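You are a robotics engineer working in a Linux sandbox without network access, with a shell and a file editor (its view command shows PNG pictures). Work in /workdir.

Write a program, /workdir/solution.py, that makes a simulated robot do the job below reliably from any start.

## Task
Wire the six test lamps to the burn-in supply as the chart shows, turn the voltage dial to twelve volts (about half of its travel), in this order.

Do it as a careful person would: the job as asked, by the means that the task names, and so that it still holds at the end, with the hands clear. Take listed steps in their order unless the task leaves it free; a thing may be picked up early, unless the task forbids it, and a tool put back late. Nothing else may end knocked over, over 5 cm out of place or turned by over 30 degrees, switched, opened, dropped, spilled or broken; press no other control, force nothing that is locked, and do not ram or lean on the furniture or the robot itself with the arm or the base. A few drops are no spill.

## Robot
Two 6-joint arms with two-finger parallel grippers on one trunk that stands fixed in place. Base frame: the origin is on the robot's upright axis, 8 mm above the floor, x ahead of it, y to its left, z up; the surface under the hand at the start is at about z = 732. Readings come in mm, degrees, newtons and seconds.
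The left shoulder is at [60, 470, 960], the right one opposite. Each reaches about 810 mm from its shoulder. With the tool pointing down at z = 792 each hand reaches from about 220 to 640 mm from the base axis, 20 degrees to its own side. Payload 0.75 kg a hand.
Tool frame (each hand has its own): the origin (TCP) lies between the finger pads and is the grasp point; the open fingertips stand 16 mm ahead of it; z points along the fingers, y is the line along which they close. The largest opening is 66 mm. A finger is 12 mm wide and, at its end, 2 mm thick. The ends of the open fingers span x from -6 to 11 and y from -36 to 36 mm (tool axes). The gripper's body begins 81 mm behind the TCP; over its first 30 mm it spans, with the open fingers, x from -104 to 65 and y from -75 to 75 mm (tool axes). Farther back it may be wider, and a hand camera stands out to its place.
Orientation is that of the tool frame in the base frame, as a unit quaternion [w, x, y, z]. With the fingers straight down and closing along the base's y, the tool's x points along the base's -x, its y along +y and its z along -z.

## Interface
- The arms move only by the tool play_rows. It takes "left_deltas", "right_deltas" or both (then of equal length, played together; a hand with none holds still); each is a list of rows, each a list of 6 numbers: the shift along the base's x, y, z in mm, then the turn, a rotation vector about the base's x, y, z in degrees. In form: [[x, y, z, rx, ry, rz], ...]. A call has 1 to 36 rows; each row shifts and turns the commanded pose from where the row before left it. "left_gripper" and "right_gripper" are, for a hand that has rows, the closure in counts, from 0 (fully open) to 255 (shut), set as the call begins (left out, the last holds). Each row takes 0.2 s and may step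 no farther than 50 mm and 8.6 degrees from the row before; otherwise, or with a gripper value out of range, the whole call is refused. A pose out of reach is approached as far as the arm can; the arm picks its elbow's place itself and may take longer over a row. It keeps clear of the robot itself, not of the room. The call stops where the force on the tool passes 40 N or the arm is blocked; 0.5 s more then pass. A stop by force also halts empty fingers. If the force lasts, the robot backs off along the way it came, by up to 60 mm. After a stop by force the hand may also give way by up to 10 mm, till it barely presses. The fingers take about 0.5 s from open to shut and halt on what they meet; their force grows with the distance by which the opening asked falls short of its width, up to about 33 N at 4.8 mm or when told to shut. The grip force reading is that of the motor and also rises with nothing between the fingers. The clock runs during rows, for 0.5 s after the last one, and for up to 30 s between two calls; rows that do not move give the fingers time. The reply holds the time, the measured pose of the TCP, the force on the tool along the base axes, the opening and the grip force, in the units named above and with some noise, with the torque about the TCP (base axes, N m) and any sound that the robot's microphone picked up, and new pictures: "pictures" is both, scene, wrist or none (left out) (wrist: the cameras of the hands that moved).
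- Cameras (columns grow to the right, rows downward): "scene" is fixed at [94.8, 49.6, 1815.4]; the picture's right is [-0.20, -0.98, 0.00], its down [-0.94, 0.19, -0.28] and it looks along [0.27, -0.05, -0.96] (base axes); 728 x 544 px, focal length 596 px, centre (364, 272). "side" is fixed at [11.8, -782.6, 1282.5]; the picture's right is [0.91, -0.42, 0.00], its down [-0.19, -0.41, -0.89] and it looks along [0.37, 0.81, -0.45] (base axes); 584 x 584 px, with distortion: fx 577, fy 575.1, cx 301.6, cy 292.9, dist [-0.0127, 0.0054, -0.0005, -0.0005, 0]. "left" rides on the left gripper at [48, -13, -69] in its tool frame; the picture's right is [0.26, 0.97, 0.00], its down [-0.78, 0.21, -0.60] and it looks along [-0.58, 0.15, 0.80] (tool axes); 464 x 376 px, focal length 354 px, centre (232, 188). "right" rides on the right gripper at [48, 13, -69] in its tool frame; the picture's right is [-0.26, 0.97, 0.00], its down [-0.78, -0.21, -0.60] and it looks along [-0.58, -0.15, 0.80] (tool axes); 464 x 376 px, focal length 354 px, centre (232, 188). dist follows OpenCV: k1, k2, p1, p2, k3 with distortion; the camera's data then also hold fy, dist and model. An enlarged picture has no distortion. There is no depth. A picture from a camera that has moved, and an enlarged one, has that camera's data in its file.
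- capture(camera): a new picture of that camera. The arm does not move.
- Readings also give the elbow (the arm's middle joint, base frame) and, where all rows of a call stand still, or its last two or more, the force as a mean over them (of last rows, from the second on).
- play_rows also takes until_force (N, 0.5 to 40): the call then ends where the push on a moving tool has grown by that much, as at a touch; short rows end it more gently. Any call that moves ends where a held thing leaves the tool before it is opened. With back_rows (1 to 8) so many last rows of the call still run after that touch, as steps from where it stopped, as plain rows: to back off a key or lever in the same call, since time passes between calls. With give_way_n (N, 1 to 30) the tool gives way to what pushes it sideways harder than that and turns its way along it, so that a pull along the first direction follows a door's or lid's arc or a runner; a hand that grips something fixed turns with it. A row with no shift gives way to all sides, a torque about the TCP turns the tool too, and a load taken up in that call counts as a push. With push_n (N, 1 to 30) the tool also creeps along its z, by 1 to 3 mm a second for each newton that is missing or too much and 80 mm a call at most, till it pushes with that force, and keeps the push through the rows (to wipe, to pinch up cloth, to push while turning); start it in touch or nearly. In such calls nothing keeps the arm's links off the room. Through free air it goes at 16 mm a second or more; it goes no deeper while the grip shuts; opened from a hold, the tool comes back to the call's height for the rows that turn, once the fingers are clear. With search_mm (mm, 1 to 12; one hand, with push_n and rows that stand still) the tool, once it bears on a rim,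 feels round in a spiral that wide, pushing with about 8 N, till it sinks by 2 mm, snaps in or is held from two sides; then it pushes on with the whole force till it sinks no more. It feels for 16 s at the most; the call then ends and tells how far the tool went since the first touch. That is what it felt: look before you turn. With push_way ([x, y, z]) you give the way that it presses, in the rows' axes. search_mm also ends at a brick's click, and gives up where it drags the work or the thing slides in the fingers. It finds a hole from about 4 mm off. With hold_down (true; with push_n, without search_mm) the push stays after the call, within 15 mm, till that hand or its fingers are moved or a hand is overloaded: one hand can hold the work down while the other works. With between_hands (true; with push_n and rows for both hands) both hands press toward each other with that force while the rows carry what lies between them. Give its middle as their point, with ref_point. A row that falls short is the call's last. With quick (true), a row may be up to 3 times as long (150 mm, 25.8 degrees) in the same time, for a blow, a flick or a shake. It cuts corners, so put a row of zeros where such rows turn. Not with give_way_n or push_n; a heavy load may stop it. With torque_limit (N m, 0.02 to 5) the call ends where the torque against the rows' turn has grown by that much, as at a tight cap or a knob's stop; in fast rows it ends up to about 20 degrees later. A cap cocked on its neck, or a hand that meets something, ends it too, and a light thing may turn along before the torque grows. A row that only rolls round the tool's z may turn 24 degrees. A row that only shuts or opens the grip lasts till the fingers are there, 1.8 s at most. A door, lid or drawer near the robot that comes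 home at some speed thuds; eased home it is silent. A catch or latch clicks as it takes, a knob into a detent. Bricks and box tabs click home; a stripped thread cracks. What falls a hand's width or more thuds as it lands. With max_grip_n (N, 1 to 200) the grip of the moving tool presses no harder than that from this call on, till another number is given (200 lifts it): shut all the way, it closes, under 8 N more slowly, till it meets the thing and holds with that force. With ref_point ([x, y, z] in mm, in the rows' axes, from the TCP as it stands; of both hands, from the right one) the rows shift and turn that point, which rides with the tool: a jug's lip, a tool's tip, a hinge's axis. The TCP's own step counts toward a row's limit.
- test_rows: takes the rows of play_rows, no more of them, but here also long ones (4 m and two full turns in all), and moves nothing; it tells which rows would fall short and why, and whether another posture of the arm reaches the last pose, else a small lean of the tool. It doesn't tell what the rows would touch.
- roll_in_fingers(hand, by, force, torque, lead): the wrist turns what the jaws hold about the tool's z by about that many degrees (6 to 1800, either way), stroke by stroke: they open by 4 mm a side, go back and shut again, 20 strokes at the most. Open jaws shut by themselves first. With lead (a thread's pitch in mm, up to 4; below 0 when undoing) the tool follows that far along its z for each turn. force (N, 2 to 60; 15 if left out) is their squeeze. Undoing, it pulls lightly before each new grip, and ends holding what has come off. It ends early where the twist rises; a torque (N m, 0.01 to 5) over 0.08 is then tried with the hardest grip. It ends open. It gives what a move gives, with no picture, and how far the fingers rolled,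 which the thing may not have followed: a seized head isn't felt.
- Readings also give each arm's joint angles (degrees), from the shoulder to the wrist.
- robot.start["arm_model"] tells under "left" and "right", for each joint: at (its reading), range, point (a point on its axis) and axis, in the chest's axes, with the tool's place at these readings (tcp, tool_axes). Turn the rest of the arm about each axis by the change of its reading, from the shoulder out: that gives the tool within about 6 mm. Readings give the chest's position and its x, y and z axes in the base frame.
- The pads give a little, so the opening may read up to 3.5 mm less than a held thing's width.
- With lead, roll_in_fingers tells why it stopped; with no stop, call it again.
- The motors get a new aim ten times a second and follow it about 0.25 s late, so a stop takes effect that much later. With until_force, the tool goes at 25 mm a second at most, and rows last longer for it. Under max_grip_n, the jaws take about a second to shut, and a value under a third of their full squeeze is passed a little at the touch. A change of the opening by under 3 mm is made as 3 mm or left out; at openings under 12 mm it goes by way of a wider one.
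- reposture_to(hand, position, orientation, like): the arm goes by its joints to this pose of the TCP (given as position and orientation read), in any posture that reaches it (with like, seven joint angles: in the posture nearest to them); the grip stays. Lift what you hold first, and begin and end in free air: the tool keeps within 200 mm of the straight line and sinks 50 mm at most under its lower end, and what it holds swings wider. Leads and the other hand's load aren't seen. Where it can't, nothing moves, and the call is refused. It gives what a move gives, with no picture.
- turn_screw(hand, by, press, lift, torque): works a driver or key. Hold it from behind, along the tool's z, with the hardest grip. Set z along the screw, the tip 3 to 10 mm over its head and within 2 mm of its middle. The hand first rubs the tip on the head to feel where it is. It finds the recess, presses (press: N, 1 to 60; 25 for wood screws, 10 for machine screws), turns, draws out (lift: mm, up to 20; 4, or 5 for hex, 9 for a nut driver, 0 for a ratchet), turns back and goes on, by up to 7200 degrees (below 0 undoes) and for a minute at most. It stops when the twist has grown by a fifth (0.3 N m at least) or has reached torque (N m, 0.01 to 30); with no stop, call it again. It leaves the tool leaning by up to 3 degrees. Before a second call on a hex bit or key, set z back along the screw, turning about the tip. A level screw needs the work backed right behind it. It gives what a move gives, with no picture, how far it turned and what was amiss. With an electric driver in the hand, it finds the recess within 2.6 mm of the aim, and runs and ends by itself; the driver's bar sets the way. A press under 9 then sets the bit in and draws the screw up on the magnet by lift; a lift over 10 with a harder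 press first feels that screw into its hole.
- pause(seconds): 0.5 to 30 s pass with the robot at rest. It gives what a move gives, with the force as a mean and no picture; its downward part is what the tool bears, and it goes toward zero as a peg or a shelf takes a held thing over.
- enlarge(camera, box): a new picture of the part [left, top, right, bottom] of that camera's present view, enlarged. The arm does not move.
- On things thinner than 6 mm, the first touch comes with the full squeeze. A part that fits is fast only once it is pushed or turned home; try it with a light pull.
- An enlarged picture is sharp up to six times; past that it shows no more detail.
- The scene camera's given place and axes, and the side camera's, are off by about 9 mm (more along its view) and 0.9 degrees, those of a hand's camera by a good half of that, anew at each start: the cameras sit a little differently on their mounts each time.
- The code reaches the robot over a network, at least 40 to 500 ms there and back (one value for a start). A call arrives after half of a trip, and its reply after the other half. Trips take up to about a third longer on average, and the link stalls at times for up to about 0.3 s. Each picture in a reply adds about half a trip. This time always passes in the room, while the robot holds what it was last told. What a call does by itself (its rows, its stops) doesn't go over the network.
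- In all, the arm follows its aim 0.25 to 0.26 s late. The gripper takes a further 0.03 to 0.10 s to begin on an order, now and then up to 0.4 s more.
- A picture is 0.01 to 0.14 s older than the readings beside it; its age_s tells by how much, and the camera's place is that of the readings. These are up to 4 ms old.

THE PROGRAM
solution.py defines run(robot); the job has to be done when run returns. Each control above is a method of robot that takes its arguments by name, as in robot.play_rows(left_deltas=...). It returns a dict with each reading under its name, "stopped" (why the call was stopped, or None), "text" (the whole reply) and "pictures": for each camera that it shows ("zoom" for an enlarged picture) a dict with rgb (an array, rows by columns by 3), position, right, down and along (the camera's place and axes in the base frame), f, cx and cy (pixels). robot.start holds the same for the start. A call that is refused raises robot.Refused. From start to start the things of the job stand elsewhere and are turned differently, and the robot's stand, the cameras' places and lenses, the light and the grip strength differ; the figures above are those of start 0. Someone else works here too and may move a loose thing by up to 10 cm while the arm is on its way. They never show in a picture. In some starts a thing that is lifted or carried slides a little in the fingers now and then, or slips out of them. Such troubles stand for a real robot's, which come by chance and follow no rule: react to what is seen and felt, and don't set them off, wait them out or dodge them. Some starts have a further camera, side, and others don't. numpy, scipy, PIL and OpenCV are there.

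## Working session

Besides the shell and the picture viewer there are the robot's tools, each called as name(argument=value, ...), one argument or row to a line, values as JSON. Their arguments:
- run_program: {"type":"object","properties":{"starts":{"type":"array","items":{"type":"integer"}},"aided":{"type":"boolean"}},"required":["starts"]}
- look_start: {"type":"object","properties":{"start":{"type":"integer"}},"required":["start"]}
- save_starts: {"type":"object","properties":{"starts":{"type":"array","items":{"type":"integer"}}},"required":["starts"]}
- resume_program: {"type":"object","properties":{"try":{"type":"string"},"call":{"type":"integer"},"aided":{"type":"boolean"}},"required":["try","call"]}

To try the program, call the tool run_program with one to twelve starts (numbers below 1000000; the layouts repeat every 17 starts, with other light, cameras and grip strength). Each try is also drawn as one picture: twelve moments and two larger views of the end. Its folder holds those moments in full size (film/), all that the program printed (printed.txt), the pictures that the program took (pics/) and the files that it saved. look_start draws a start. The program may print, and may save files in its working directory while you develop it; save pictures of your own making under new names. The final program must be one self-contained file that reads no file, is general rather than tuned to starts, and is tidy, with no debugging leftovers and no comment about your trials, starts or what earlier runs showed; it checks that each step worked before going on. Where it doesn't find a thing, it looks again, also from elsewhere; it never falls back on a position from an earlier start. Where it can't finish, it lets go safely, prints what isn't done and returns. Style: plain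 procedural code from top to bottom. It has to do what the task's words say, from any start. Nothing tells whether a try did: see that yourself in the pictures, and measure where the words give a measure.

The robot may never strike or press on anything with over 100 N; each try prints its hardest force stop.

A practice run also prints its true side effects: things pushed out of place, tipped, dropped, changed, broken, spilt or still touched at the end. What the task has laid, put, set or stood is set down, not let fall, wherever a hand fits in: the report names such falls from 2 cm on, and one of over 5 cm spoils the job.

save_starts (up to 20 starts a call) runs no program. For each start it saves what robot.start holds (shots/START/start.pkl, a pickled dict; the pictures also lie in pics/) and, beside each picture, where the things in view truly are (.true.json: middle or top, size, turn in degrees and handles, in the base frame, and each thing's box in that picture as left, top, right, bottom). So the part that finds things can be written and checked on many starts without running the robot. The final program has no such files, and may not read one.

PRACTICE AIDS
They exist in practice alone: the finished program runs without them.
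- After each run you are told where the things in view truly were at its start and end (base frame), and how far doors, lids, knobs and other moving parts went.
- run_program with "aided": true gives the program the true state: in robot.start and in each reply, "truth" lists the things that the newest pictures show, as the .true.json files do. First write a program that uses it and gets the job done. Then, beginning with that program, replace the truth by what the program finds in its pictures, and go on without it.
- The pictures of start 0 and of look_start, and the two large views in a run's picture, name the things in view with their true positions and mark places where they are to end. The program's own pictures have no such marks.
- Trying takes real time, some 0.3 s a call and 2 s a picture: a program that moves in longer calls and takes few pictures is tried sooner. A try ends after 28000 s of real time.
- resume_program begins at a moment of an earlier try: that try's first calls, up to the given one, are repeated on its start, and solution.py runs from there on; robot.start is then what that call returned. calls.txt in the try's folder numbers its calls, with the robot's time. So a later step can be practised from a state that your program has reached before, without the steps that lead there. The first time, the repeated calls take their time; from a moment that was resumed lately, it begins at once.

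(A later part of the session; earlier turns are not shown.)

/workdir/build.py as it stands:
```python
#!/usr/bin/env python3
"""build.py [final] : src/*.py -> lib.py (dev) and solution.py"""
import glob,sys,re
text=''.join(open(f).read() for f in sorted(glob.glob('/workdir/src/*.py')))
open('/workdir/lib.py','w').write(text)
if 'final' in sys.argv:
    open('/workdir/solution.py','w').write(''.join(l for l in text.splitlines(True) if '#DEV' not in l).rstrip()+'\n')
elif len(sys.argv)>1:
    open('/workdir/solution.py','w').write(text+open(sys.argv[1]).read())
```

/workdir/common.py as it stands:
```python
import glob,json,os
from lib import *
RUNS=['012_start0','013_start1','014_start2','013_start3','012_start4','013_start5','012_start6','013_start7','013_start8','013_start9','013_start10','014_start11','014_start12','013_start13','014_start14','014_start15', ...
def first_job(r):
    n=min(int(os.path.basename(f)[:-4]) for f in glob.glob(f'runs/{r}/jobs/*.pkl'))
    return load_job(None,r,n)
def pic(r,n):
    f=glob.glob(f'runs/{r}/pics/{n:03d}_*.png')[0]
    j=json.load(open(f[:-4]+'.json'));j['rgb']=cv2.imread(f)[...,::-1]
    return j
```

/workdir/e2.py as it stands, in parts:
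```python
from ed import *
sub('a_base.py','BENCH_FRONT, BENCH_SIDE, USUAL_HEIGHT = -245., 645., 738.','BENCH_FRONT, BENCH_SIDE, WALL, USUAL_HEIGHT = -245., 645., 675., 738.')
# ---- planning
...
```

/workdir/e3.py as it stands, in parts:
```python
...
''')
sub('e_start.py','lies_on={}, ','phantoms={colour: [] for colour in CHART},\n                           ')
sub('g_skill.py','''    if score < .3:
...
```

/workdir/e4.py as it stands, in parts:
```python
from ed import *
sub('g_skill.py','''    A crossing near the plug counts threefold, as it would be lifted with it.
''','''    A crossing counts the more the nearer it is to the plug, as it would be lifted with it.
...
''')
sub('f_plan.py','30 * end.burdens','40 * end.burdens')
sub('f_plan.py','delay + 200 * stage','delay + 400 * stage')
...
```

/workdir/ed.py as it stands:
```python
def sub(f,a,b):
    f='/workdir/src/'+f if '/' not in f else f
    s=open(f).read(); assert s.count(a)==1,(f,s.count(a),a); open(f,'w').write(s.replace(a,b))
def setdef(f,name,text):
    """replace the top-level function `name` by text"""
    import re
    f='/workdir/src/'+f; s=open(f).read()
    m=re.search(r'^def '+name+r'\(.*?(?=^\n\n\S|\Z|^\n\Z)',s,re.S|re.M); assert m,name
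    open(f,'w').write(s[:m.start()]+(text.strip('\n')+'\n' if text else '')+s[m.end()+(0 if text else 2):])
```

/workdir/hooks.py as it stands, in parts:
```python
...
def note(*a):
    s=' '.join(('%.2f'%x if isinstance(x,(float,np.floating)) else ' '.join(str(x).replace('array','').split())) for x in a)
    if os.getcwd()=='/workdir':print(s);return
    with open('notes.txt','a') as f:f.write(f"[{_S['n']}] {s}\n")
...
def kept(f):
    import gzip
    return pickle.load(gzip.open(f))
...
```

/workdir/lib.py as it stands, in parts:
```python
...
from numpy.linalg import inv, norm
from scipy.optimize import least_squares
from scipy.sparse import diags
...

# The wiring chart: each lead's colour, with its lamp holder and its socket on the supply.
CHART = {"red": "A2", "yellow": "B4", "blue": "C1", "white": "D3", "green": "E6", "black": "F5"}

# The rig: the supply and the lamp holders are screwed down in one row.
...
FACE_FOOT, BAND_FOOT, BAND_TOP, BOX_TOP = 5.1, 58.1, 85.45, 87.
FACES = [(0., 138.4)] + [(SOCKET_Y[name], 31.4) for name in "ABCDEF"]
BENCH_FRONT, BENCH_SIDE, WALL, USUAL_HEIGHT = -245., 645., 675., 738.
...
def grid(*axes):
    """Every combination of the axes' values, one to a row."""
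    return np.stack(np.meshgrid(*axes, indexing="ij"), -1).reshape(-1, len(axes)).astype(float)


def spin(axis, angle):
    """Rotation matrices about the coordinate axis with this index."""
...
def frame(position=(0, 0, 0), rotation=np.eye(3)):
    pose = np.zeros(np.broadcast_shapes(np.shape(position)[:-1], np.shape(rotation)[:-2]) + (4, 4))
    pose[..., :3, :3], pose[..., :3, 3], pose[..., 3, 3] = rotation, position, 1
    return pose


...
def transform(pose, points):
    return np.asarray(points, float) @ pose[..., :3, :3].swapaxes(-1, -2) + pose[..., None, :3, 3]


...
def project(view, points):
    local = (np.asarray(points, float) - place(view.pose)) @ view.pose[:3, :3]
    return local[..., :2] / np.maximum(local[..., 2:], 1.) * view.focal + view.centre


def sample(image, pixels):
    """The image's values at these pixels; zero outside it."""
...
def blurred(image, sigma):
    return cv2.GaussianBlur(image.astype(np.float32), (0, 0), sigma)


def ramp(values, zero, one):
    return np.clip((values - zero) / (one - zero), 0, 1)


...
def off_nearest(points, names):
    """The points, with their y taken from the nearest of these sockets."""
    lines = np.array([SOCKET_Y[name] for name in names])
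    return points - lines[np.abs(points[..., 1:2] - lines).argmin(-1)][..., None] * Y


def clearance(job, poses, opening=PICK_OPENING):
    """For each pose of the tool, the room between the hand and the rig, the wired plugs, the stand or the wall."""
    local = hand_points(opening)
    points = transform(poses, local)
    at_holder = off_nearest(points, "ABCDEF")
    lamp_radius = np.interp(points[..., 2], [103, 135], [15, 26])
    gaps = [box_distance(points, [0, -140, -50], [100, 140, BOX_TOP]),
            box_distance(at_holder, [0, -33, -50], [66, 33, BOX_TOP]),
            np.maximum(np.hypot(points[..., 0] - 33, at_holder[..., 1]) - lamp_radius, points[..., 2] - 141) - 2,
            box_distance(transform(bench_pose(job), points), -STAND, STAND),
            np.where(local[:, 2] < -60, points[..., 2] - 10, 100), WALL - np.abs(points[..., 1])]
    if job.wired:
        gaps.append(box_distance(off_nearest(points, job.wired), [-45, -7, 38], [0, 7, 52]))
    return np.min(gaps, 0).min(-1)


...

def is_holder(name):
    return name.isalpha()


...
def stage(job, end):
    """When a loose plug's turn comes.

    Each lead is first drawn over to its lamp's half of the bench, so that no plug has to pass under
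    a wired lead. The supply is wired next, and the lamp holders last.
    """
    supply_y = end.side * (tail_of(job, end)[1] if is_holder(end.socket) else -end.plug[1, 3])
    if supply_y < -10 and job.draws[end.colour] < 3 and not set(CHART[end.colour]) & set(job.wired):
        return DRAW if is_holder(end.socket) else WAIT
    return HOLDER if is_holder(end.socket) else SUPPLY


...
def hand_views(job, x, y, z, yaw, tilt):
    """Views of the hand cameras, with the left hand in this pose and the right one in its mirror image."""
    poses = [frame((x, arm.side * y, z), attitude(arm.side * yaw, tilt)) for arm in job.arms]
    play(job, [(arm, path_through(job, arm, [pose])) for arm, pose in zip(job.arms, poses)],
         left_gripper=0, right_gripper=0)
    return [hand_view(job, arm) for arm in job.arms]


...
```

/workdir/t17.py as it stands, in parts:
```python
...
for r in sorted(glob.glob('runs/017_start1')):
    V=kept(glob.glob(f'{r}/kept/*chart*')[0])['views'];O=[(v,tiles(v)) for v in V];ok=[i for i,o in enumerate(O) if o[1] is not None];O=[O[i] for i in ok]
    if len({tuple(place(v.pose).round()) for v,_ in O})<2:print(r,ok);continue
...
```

View /workdir/v/a.png

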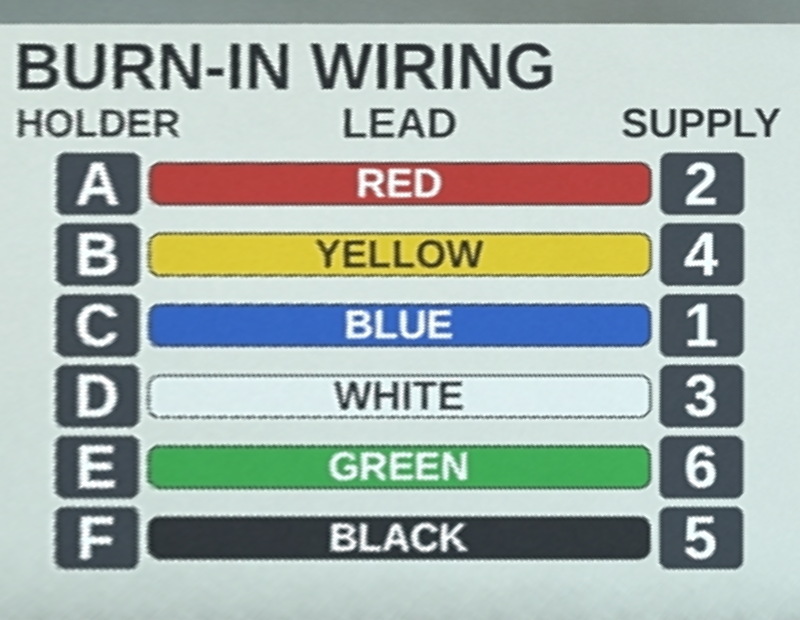

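```bash
cd /workdir && cat > src/e_zchart.py <<'E'


# ---------------------------------------------------------------- the wiring chart

# The chart leans back behind the supply. Each row has a holder's letter, a lead's colour and a socket's number.
CHART_LEAN, CHART_ROWS, CHART_COLUMN = np.radians(30), 35.4 * np.arange(2.5, -3, -1), 151.
# The printed colours, as shares of the paper's white.
INKS = {"red": (.88, .26, .26), "yellow": (1.05, .88, .25), "green": (.28, .75, .38), "blue": (.22, .42, .88),
        "white": (1.05, 1.05, 1.1), "black": (.2, .22, .25)}


def chart_pose(view):
    """The pose of the chart in which its tiles are darkest against its paper."""
    image = np.log(blurred(view.rgb.min(2), 1.) + 20)
    gaps = CHART_ROWS[1:] - np.diff(CHART_ROWS) / 2
    tiles = grid([0], np.outer([-1, 1], [CHART_COLUMN - 15, CHART_COLUMN + 15]).ravel(), CHART_ROWS)
    pairs = [(tiles, tiles * [1, 0, 1] + 183 * np.sign(tiles) * Y), (tiles[5::6], tiles[5::6] - 27 * Z),
             (tiles[::6], tiles[::6] + 23 * Z)]
    pairs += [(grid([0], [-CHART_COLUMN - 15, -100, -60, 60, 100, CHART_COLUMN + 15], rows),
               grid([0], [-CHART_COLUMN - 15, -100, -60, 60, 100, CHART_COLUMN + 15], gaps))
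              for rows in (CHART_ROWS[1:], CHART_ROWS[:-1])]
    trials = grid(range(190, 351, 8), range(-220, 221, 8), [123], range(-24, 25, 4))
    for step in (2.5, 1.5, .8, 0):
        poses = frame(trials[:, :3], spin(2, np.radians(trials[:, 3])) @ spin(1, CHART_LEAN))
        dark, light = (sample(image, project(view, transform(poses, np.vstack(points)))) for points in zip(*pairs))
        best = (np.clip(light - dark, -.8, .8) * (dark * light > 0)).sum(1).argmax()
        trials = trials[best] + step * grid(*[range(-4, 5)] * 4) * [1, 1, 1, .4]
    return poses[best]


def glyph_scores(patch, glyphs):
    """How well each of these characters matches the light one in a patch of two pixels to the mm."""
    scores = []
    for glyph in glyphs:
        drawn = cv2.putText(np.zeros((100, 100), np.uint8), glyph, (25, 70), cv2.FONT_HERSHEY_SIMPLEX, 1.75, 255, 7)
        x, y, width, height = cv2.boundingRect(drawn)
        template = blurred(drawn, 2)[y - 6:y + height + 6, x + width // 2 - 28:x + width // 2 + 28]
        scores.append(cv2.matchTemplate(blurred(patch, 1), template, cv2.TM_CCOEFF_NORMED).max())
    return scores


def chart_scores(view):
    """For the three columns of the chart, how well each row matches each holder, colour and socket."""
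    pose = chart_pose(view)

    def printed(image, ys, zs):
        points = grid(zs, ys, [0])[:, ::-1].reshape(len(zs), len(ys), 3)[::-1, ::-1]
        return sample(image, project(view, transform(pose, points)))

    scores = []
    for z in CHART_ROWS:
        left, right = (printed(view.rgb[..., 1], y + np.arange(-20, 20, .5), z + np.arange(-19, 19, .5))
                       for y in (CHART_COLUMN, -CHART_COLUMN))
        bar, paper = printed(view.rgb, np.r_[-120:-50, 50:120], [z - 17.7, z]).astype(float)
        misses = norm(bar / (paper + 1) - np.array([INKS[colour] for colour in COLOURS])[:, None], axis=2)
        scores.append([glyph_scores(left, HOLDERS), 1 - np.percentile(misses, 35, 1), glyph_scores(right, OUTPUTS)])
    note('chart', pp(pose)[:4])  #DEV
    return np.swapaxes(scores, 0, 1)


def read_chart(job):
    """Reads which holder and which socket each lead belongs to, from as many sides as it takes."""
    scores = np.zeros((3, 6, 6))
    for lookout in ((-110, 150, 330, -30, 15), (-110, 150, 330, -10, 15), (-60, 170, 300, -45, 15),
                    (-60, 230, 330, -30, 10)):
        scores = np.max([scores, *map(chart_scores, hand_views(job, *lookout))], 0)
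        choices = np.array([linear_sum_assignment(-column)[1] for column in scores])
        sure = (scores.argmax(2) == choices) & (scores.max(2) > .7)
        if sure.sum(1).min() >= 5:
            job.chart = {COLOURS[colour]: HOLDERS[holder] + OUTPUTS[output] for holder, colour, output in choices.T}
            note('read', job.chart, sure.sum(1))  #DEV
            return True
    return False
E
cat > e5.py <<'E'
from ed import *
import re,glob
sub('a_base.py','''# The wiring chart: each lead's colour, with its lamp holder and its socket on the supply.
CHART = {"red": "A2", "yellow": "B4", "blue": "C1", "white": "D3", "green": "E6", "black": "F5"}
''','''COLOURS = ("red", "yellow", "green", "blue", "white", "black")
HOLDERS, OUTPUTS = "ABCDEF", "123456"
''')
sub('a_base.py','for name in "ABCDEF"','for name in HOLDERS')
sub('a_base.py','import least_squares','import least_squares, linear_sum_assignment')
sub('f_plan.py','off_nearest(points, "ABCDEF")','off_nearest(points, HOLDERS)')
setdef('f_plan.py','is_holder','')
for f in ('e_start.py','f_plan.py','g_skill.py'):
    s=open('src/'+f).read();s=s.replace('CHART[','job.chart[');s=re.sub(r'\bCHART\b','COLOURS',s);s=s.replace('is_holder(end.socket)','end.socket in HOLDERS');open('src/'+f,'w').write(s)
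E
python e5.py; python build.py; cat >> common.py <<'E'
CHART={"red": "A2", "yellow": "B4", "blue": "C1", "white": "D3", "green": "E6", "black": "F5"}
E
cat > t18.py <<'E'
from common import *
import lib,time
P=[];lib.note=lambda *a:P.append(a[1])
true=np.array([range(6),[COLOURS.index(c) for c in CHART],[int(v[1])-1 for v in CHART.values()]])
print(cv2.__version__)
allb=[]
for r in sorted(glob.glob('runs/017_*'))+sorted(glob.glob('runs/014_*')):
    K=[kept(f) for f in sorted(glob.glob(f'{r}/kept/*chart*'))];V=[K[0]['views'][i] for i in(1,2,5,6)] if 'views' in K[0] else [k['view'] for k in K]
    t=time.time();P.clear();S=np.array([chart_scores(v) for v in V]);s=r[5:]+' %.1f '%(time.time()-t)+str(P[0].round())+str(np.ptp(P,axis=0).round())
    for k in range(0,len(V),2):
        sc=S[k:k+2].max(0);g=np.take_along_axis(sc,true[...,None],2)[...,0];o=sc.copy();np.put_along_axis(o,true[...,None],0,2);allb.append(sc)
        s+=f' | {(g.min(1)*100).round()} {((g-o.max(2)).min(1)*100).round()}'
    print(s)
print((np.median(allb,0)*100).round())
E
python t18.py
```

```text
4.12.0
017_start0 1.3 [266.  22. 120.  11.][ 9. 42.  7.  2.] | [89. 94. 83.] [ 6. 43.  2.] | [29. 93. 79.] [-23.  43.  -1.]
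017_start1 1.2 [282.  -4. 120.   9.][14. 30.  6.  0.] | [90. 93. 85.] [ 6. 43.  3.] | [90. 93. 86.] [ 8. 43.  0.]
017_start12 1.2 [243. -11. 120.   8.][2. 7. 5. 2.] | [90. 95. 84.] [ 6. 44.  4.] | [88. 94. 77.] [ 4. 44.  0.]
017_start16 1.1 [257. -55. 120.  -8.][6. 6. 4. 0.] | [90. 94. 83.] [ 5. 45.  3.] | [90. 94. 83.] [ 5. 45.  2.]
017_start3 1.1 [253. 110. 120.  10.][10.  4.  4.  0.] | [ 2. 93. 82.] [-11.  42.   2.] | [89. 94. 83.] [ 5. 32.  2.]
017_start39 1.3 [216.  12. 119.   6.][4. 6. 4. 1.] | [90. 95. 85.] [ 5. 44.  3.] | [91. 94. 84.] [ 8. 42.  3.]
017_start4 1.3 [265. -53. 121. -12.][11. 10.  8.  1.] | [89. 95. 85.] [ 5. 41.  1.] | [89. 94. 83.] [ 4. 43.  1.]
017_start5 1.4 [218.  16. 119.   6.][4. 4. 2. 1.] | [90. 95. 82.] [ 6. 48.  3.] | [90. 94. 83.] [ 7. 44.  3.]
017_start6 1.3 [241. 115. 122.  17.][11. 10.  5.  2.] | [ 6. 93. 85.] [-20.  43.   0.] | [90. 93. 85.] [ 5. 36.  2.]
017_start7 1.2 [226. 122. 118.   6.][14.  9.  8.  2.] | [10. 93. 85.] [-11.  21.   1.] | [81. 93. 85.] [ 6. 24.  3.]
017_start8 1.2 [212.  23. 120.   5.][5. 4. 5. 1.] | [91. 95. 83.] [ 5. 47.  1.] | [90. 93. 85.] [ 6. 43.  4.]
017_start9 1.3 [247.  68. 123.  -4.][7. 3. 4. 1.] | [65. 92. 85.] [ 3. 42.  1.] | [89. 91. 84.] [ 4. 41.  1.]
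014_start10 0.6 [227.  83. 121.  16.][13.  2.  7.  0.] | [87. 93. 85.] [ 7. 34.  4.]
014_start11 0.6 [236.  66. 116.   1.][9. 5. 2. 1.] | [91. 94. 84.] [ 6. 20.  2.]
014_start12 0.6 [243.  -8. 118.   8.][0. 4. 2. 0.] | [89. 94. 83.] [6. 2. 2.]
014_start13 0.6 [256.  14. 120.   5.][12. 11.  6.  0.] | [91. 94. 80.] [6. 8. 1.]
014_start14 0.6 [254.  22. 117.  -8.][2. 4. 8. 1.] | [89. 94. 83.] [7. 1. 2.]
014_start15 0.6 [231.  21. 119.  -3.][3. 8. 1. 1.] | [89. 93. 84.] [ 7. -0.  3.]
014_start16 0.6 [257. -56. 118.  -8.][3. 0. 1. 1.] | [90. 95. 82.] [ 7. 26.  3.]
014_start2 0.7 [280.  68. 117.  -1.][9. 9. 2. 2.] | [90. 94. 76.] [ 7.  0. -0.]
[[[ 92.  59.  43.  50.  44.  51.]
  [ 48.  93.  75.  81.  74.  65.]
  [ 37.  70.  94.  75.  69.  57.]
  [ 31.  79.  83.  91.  64.  55.]
  [ 48.  84.  68.  71.  90.  78.]
  [ 54.  72.  54.  61.  76.  91.]]

 [[ 95.  38.  26.  12. -13.  35.]
  [ 37.  97.  25. -11.  14.  -4.]
  [ 10. -10.  42.  96.  -0.  34.]
  [-12.  17.  -5.  -3.  97. -41.]
  [ 23.  24.  97.  40.  -6.  44.]
  [ 37.  -1.  50.  39. -38.  94.]]

 [[ 53.  96.  69.  47.  62.  66.]
  [ 77.  46.  59.  92.  56.  70.]
  [ 85.  75.  72.  58.  60.  60.]
  [ 65.  79.  84.  58.  77.  81.]
  [ 53.  60.  69.  69.  84.  97.]
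  [ 50.  60.  78.  56.  94.  91.]]]
```

```bash
cd /workdir && cat > t19.py <<'E'
from common import *
import lib,pickle
lib.note=lambda *a:None
D=[];old=lib.glyph_scores
def g(p,gl):D.append((p,gl));return old(p,gl)
lib.glyph_scores=g
for r in sorted(glob.glob('runs/017_*')):
    for i in(1,2):chart_scores(kept(glob.glob(f'{r}/kept/*chart*')[0])['views'][i])
truth=[c for v in CHART.values() for c in v]*(len(D)//12)
D=[(p,gl,t) for (p,gl),t in zip(D,truth) if max(old(p,gl))>.8]
for th in(6,8,10):
 for fx in(1,.9,.8,.72):
  for sg in(1,2):
   for hp in(0,5):
    T={}
    def F(im,s):return blurred(im,s)-(blurred(im,hp) if hp else 0)
    for c in HOLDERS+OUTPUTS:
        d=cv2.resize(cv2.putText(np.zeros((100,120),np.uint8),c,(40,70),cv2.FONT_HERSHEY_SIMPLEX,1.75,255,th),None,fx=fx,fy=1);x,y,w,h=cv2.boundingRect(d)
        T[c]=F(d,sg)[y-4:y+h+4,x+w//2-26:x+w//2+26]
    R={}
    for p,gl,t in D:
        P=F(p,1);s={c:cv2.matchTemplate(P,T[c],cv2.TM_CCOEFF_NORMED).max() for c in gl};a=s.pop(t);R.setdefault(t,[]).append((a,a-max(s.values())))
    M={k:np.min(v,0)*100 for k,v in sorted(R.items())}
    if min(v[1] for v in M.values())>4:print(th,fx,sg,hp,' '.join(f'{k}:{v[0]:.0f}/{v[1]:.0f}' for k,v in M.items()))
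E
python t19.py
```

```text
(no output)
```

```bash
cd /workdir && head -11 t19.py > t20.py && cat >> t20.py <<'E'
ims=[]
for c in HOLDERS+OUTPUTS:
    A=[]
    for p,gl,t in D:
        if t==c:
            p=p.astype(np.float32);lo,hi=np.percentile(p[15:-15,15:-15],[5,97]);q=ramp(p,lo,hi)
            n,l,st,ce=cv2.connectedComponentsWithStats(np.uint8(q>.5));k=1+np.argmin(norm(ce[1:]-[40,38],axis=1)+100*(st[1:,2]>55));x,y,w,h,_=st[k]
            A.append(cv2.getRectSubPix(q.astype(np.float32),(44,44),(x+w/2-.5,y+h/2-.5)))
    ims.append(np.median(A,0))
for r in range(9):print(' '.join(''.join('#' if v>.48 else '.' for v in cv2.resize(i,(8,9),interpolation=cv2.INTER_AREA)[r]) for i in [j[:,2:-2] for j in ims]))
E
python t20.py
```

```text
  File "/workdir/t20.py", line 12
    ims=[]
    ^^^
IndentationError: expected an indented block after 'for' statement on line 11
```

```bash
cd /workdir && sed -i '11d' t20.py && python t20.py
```

```text
...##... ######.. ..####.. ######.. .######. .######. ...##... ..####.. ..####.. ....##.. .#####.. ...###..
..####.. #######. .######. #######. #######. .######. .####... .######. .######. ...###.. .#####.. ..#####.
..####.. ##...##. ###...## ##...### ###..... .##..... .#.##... .##..##. .##..##. ...###.. .##..... .##.....
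..#.##.. #######. ##...... ##....## ###..... .##..... ...##... ....###. ....###. ..####.. .#####.. .#####..
.##..##. #######. ##...... ##....## #######. .######. ...##... ....##.. ...###.. .##.##.. .######. .######.
.######. ##...### ##...... ##....## ###..... .######. ...##... ..###... ....###. .##.###. .....##. .##..##.
.######. ##....## ###...## ##...### ###..... .##..... ...##... ..##.... .##..##. .######. .....##. .##..##.
##....## ######## .####### #######. #######. .##..... ..#####. .######. .######. ....##.. .######. ..#####.
##....## #######. ..####.. ######.. .######. .##..... .######. .######. ..####.. .....#.. ..####.. ...###..
```

```bash
cd /workdir && cat > e6.py <<'E'
from ed import *
sub('e_zchart.py','''(.2, .22, .25)}
''','''(.2, .22, .25)}
# The chart's letters and numbers, at 2.5 mm a dot.
TYPEFACE = """
...oo... oooooo.. ..oooo.. oooooo.. .oooooo. .oooooo. ...oo... ..oooo.. ..oooo.. ....oo.. .oooooo. ...ooo..
..oooo.. ooooooo. .oooooo. ooooooo. .oooooo. .oooooo. .oooo... .oooooo. .oooooo. ...ooo.. .ooooo.. ..ooooo.
..oooo.. oo...oo. ooo...oo oo...ooo .oo..... .oo..... .o.oo... .oo..oo. .oo..oo. ...ooo.. .oo..... .oo.....
.oo..oo. ooooooo. oo...... oo....oo .oo..... .oo..... ...oo... ....ooo. ....ooo. ..oooo.. .ooooo.. .ooooo..
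.oo..oo. ooooooo. oo...... oo....oo .oooooo. .oooooo. ...oo... ...ooo.. ...ooo.. .oo.oo.. .oooooo. .oooooo.
.oooooo. oo...ooo oo...... oo....oo .oo..... .oooooo. ...oo... ..ooo... ....ooo. .oo.oo.. .....oo. .oo..oo.
.oooooo. oo....oo ooo...oo oo...ooo .oo..... .oo..... ...oo... .ooo.... .o...oo. .ooooooo .....oo. .oo..oo.
oo....oo oooooooo .ooooooo ooooooo. .oooooo. .oo..... .oooooo. .oooooo. .oooooo. ....oo.. .oooooo. .oooooo.
oo....oo ooooooo. ..oooo.. oooooo.. .oooooo. .oo..... .oooooo. .oooooo. ..oooo.. ....oo.. ..oooo.. ..oooo..
"""
''')
setdef('e_zchart.py','glyph_scores','''
def glyph_scores(patch, glyphs):
    """How well each of these characters matches the light one in a patch of two pixels to the mm."""
    dots = np.array([list(word) for word in TYPEFACE.split()]).reshape(9, 12, 8) == "o"
    templates = [np.kron(np.pad(dots[:, (HOLDERS + OUTPUTS).index(glyph)], 1), np.ones((5, 5))) for glyph in glyphs]
    return [cv2.matchTemplate(blurred(patch, 1), blurred(template, 2), cv2.TM_CCOEFF_NORMED).max()
            for template in templates]
''')
sub('e_zchart.py','''    pairs += [(grid([0], [-CHART_COLUMN - 15, -100, -60, 60, 100, CHART_COLUMN + 15], rows),
               grid([0], [-CHART_COLUMN - 15, -100, -60, 60, 100, CHART_COLUMN + 15], gaps))
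              for rows in (CHART_ROWS[1:], CHART_ROWS[:-1])]
''','''    across = [-CHART_COLUMN - 15, -100, -60, 60, 100, CHART_COLUMN + 15]
    pairs += [(grid([0], across, rows), grid([0], across, gaps)) for rows in (CHART_ROWS[1:], CHART_ROWS[:-1])]
''')
sub('e_zchart.py','''        scores.append([glyph_scores(left, HOLDERS), 1 - np.percentile(misses, 35, 1), glyph_scores(right, OUTPUTS)])
''','''        misses += printed(view.clear, np.r_[-120:-50, 50:120], [z - 17.7, z]).min(0) < 1
        scores.append([glyph_scores(left, HOLDERS), 1 - np.percentile(misses, 35, 1), glyph_scores(right, OUTPUTS)])
''')
sub('e_zchart.py','scores.max(2) > .7)','scores.max(2) > .82)')
E
python e6.py; python build.py; python t18.py
```

```text
4.12.0
017_start0 1.2 [266.  22. 120.  11.][ 9. 42.  7.  2.] | [92. 94. 95.] [12. 43.  4.] | [20. 93. 92.] [-17.  43.   5.]
017_start1 1.2 [282.  -4. 120.   9.][14. 30.  6.  0.] | [92. 93. 96.] [13. 43.  5.] | [94. 93. 95.] [14. 43.  2.]
017_start12 1.2 [243. -11. 120.   8.][2. 7. 5. 2.] | [91. 95. 95.] [ 8. 44.  6.] | [93. 94. 89.] [10. 44.  3.]
017_start16 1.2 [257. -55. 120.  -8.][6. 6. 4. 0.] | [91. 94. 94.] [10. 45.  5.] | [93. 94. 95.] [11. 45.  6.]
017_start3 1.2 [253. 110. 120.  10.][10.  4.  4.  0.] | [11. 93. 95.] [-15.  42.   5.] | [92. 94. 94.] [11. 43.  5.]
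017_start39 1.2 [216.  12. 119.   6.][4. 6. 4. 1.] | [92. 95. 94.] [10. 44.  5.] | [92. 94. 94.] [11. 42.  6.]
017_start4 1.2 [265. -53. 121. -12.][11. 10.  8.  1.] | [90. 95. 94.] [ 7. 41.  2.] | [92. 94. 94.] [ 9. 43.  3.]
017_start5 1.1 [218.  16. 119.   6.][4. 4. 2. 1.] | [91. 95. 94.] [11. 46.  7.] | [91. 94. 95.] [11. 44.  6.]
017_start6 1.2 [241. 115. 122.  17.][11. 10.  5.  2.] | [13. 93. 96.] [-15.  43.   2.] | [92. 93. 95.] [11. 43.  3.]
017_start7 1.2 [226. 122. 118.   6.][14.  9.  8.  2.] | [19. 93. 95.] [-16.  43.   3.] | [83. 93. 95.] [11. 44.  6.]
017_start8 1.2 [212.  23. 120.   5.][5. 4. 5. 1.] | [93. 95. 94.] [10. 47.  3.] | [93. 93. 94.] [12. 43.  6.]
017_start9 1.1 [247.  68. 123.  -4.][7. 3. 4. 1.] | [72. 92. 95.] [11. 42.  4.] | [92. 91. 95.] [11. 41.  3.]
014_start10 0.6 [227.  83. 121.  16.][13.  2.  7.  0.] | [90. 93. 94.] [12. 43.  6.]
014_start11 0.6 [236.  66. 116.   1.][9. 5. 2. 1.] | [92. 94. 93.] [10. 43.  3.]
014_start12 0.6 [243.  -8. 118.   8.][0. 4. 2. 0.] | [91. 94. 95.] [11. 44.  4.]
014_start13 0.6 [256.  14. 120.   5.][12. 11.  6.  0.] | [92. 94. 91.] [10. 44.  3.]
014_start14 0.6 [254.  22. 117.  -8.][2. 4. 8. 1.] | [91. 94. 94.] [10. 43.  5.]
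014_start15 0.6 [231.  21. 119.  -3.][3. 8. 1. 1.] | [90. 93. 94.] [12. 43.  5.]
014_start16 0.6 [257. -56. 118.  -8.][3. 0. 1. 1.] | [92. 95. 93.] [11. 45.  5.]
014_start2 0.6 [280.  68. 117.  -1.][9. 9. 2. 2.] | [92. 94. 88.] [11. 44.  4.]
[[[ 95.  52.  34.  27.  42.  63.]
  [ 56.  95.  68.  78.  76.  62.]
  [ 36.  68.  96.  80.  71.  46.]
  [ 39.  78.  76.  96.  67.  49.]
  [ 48.  81.  63.  60.  92.  76.]
  [ 62.  60.  46.  47.  76.  97.]]

 [[ 95.  38.  26.  12. -13.  35.]
  [ 37.  97.  25. -11.  14.  -4.]
  [ 10. -10.  42.  96.  -2.  33.]
  [-13.  17.  -6.  -4.  97. -42.]
  [ 23.  24.  97.  40.  -6.  43.]
  [ 37.  -1.  50.  39. -38.  94.]]

 [[ 71.  97.  80.  50.  58.  62.]
  [ 60.  51.  56.  94.  53.  69.]
  [ 97.  74.  79.  64.  64.  59.]
  [ 75.  81.  96.  61.  77.  77.]
  [ 57.  66.  74.  68.  84.  96.]
  [ 58.  62.  77.  55.  95.  91.]]]
```

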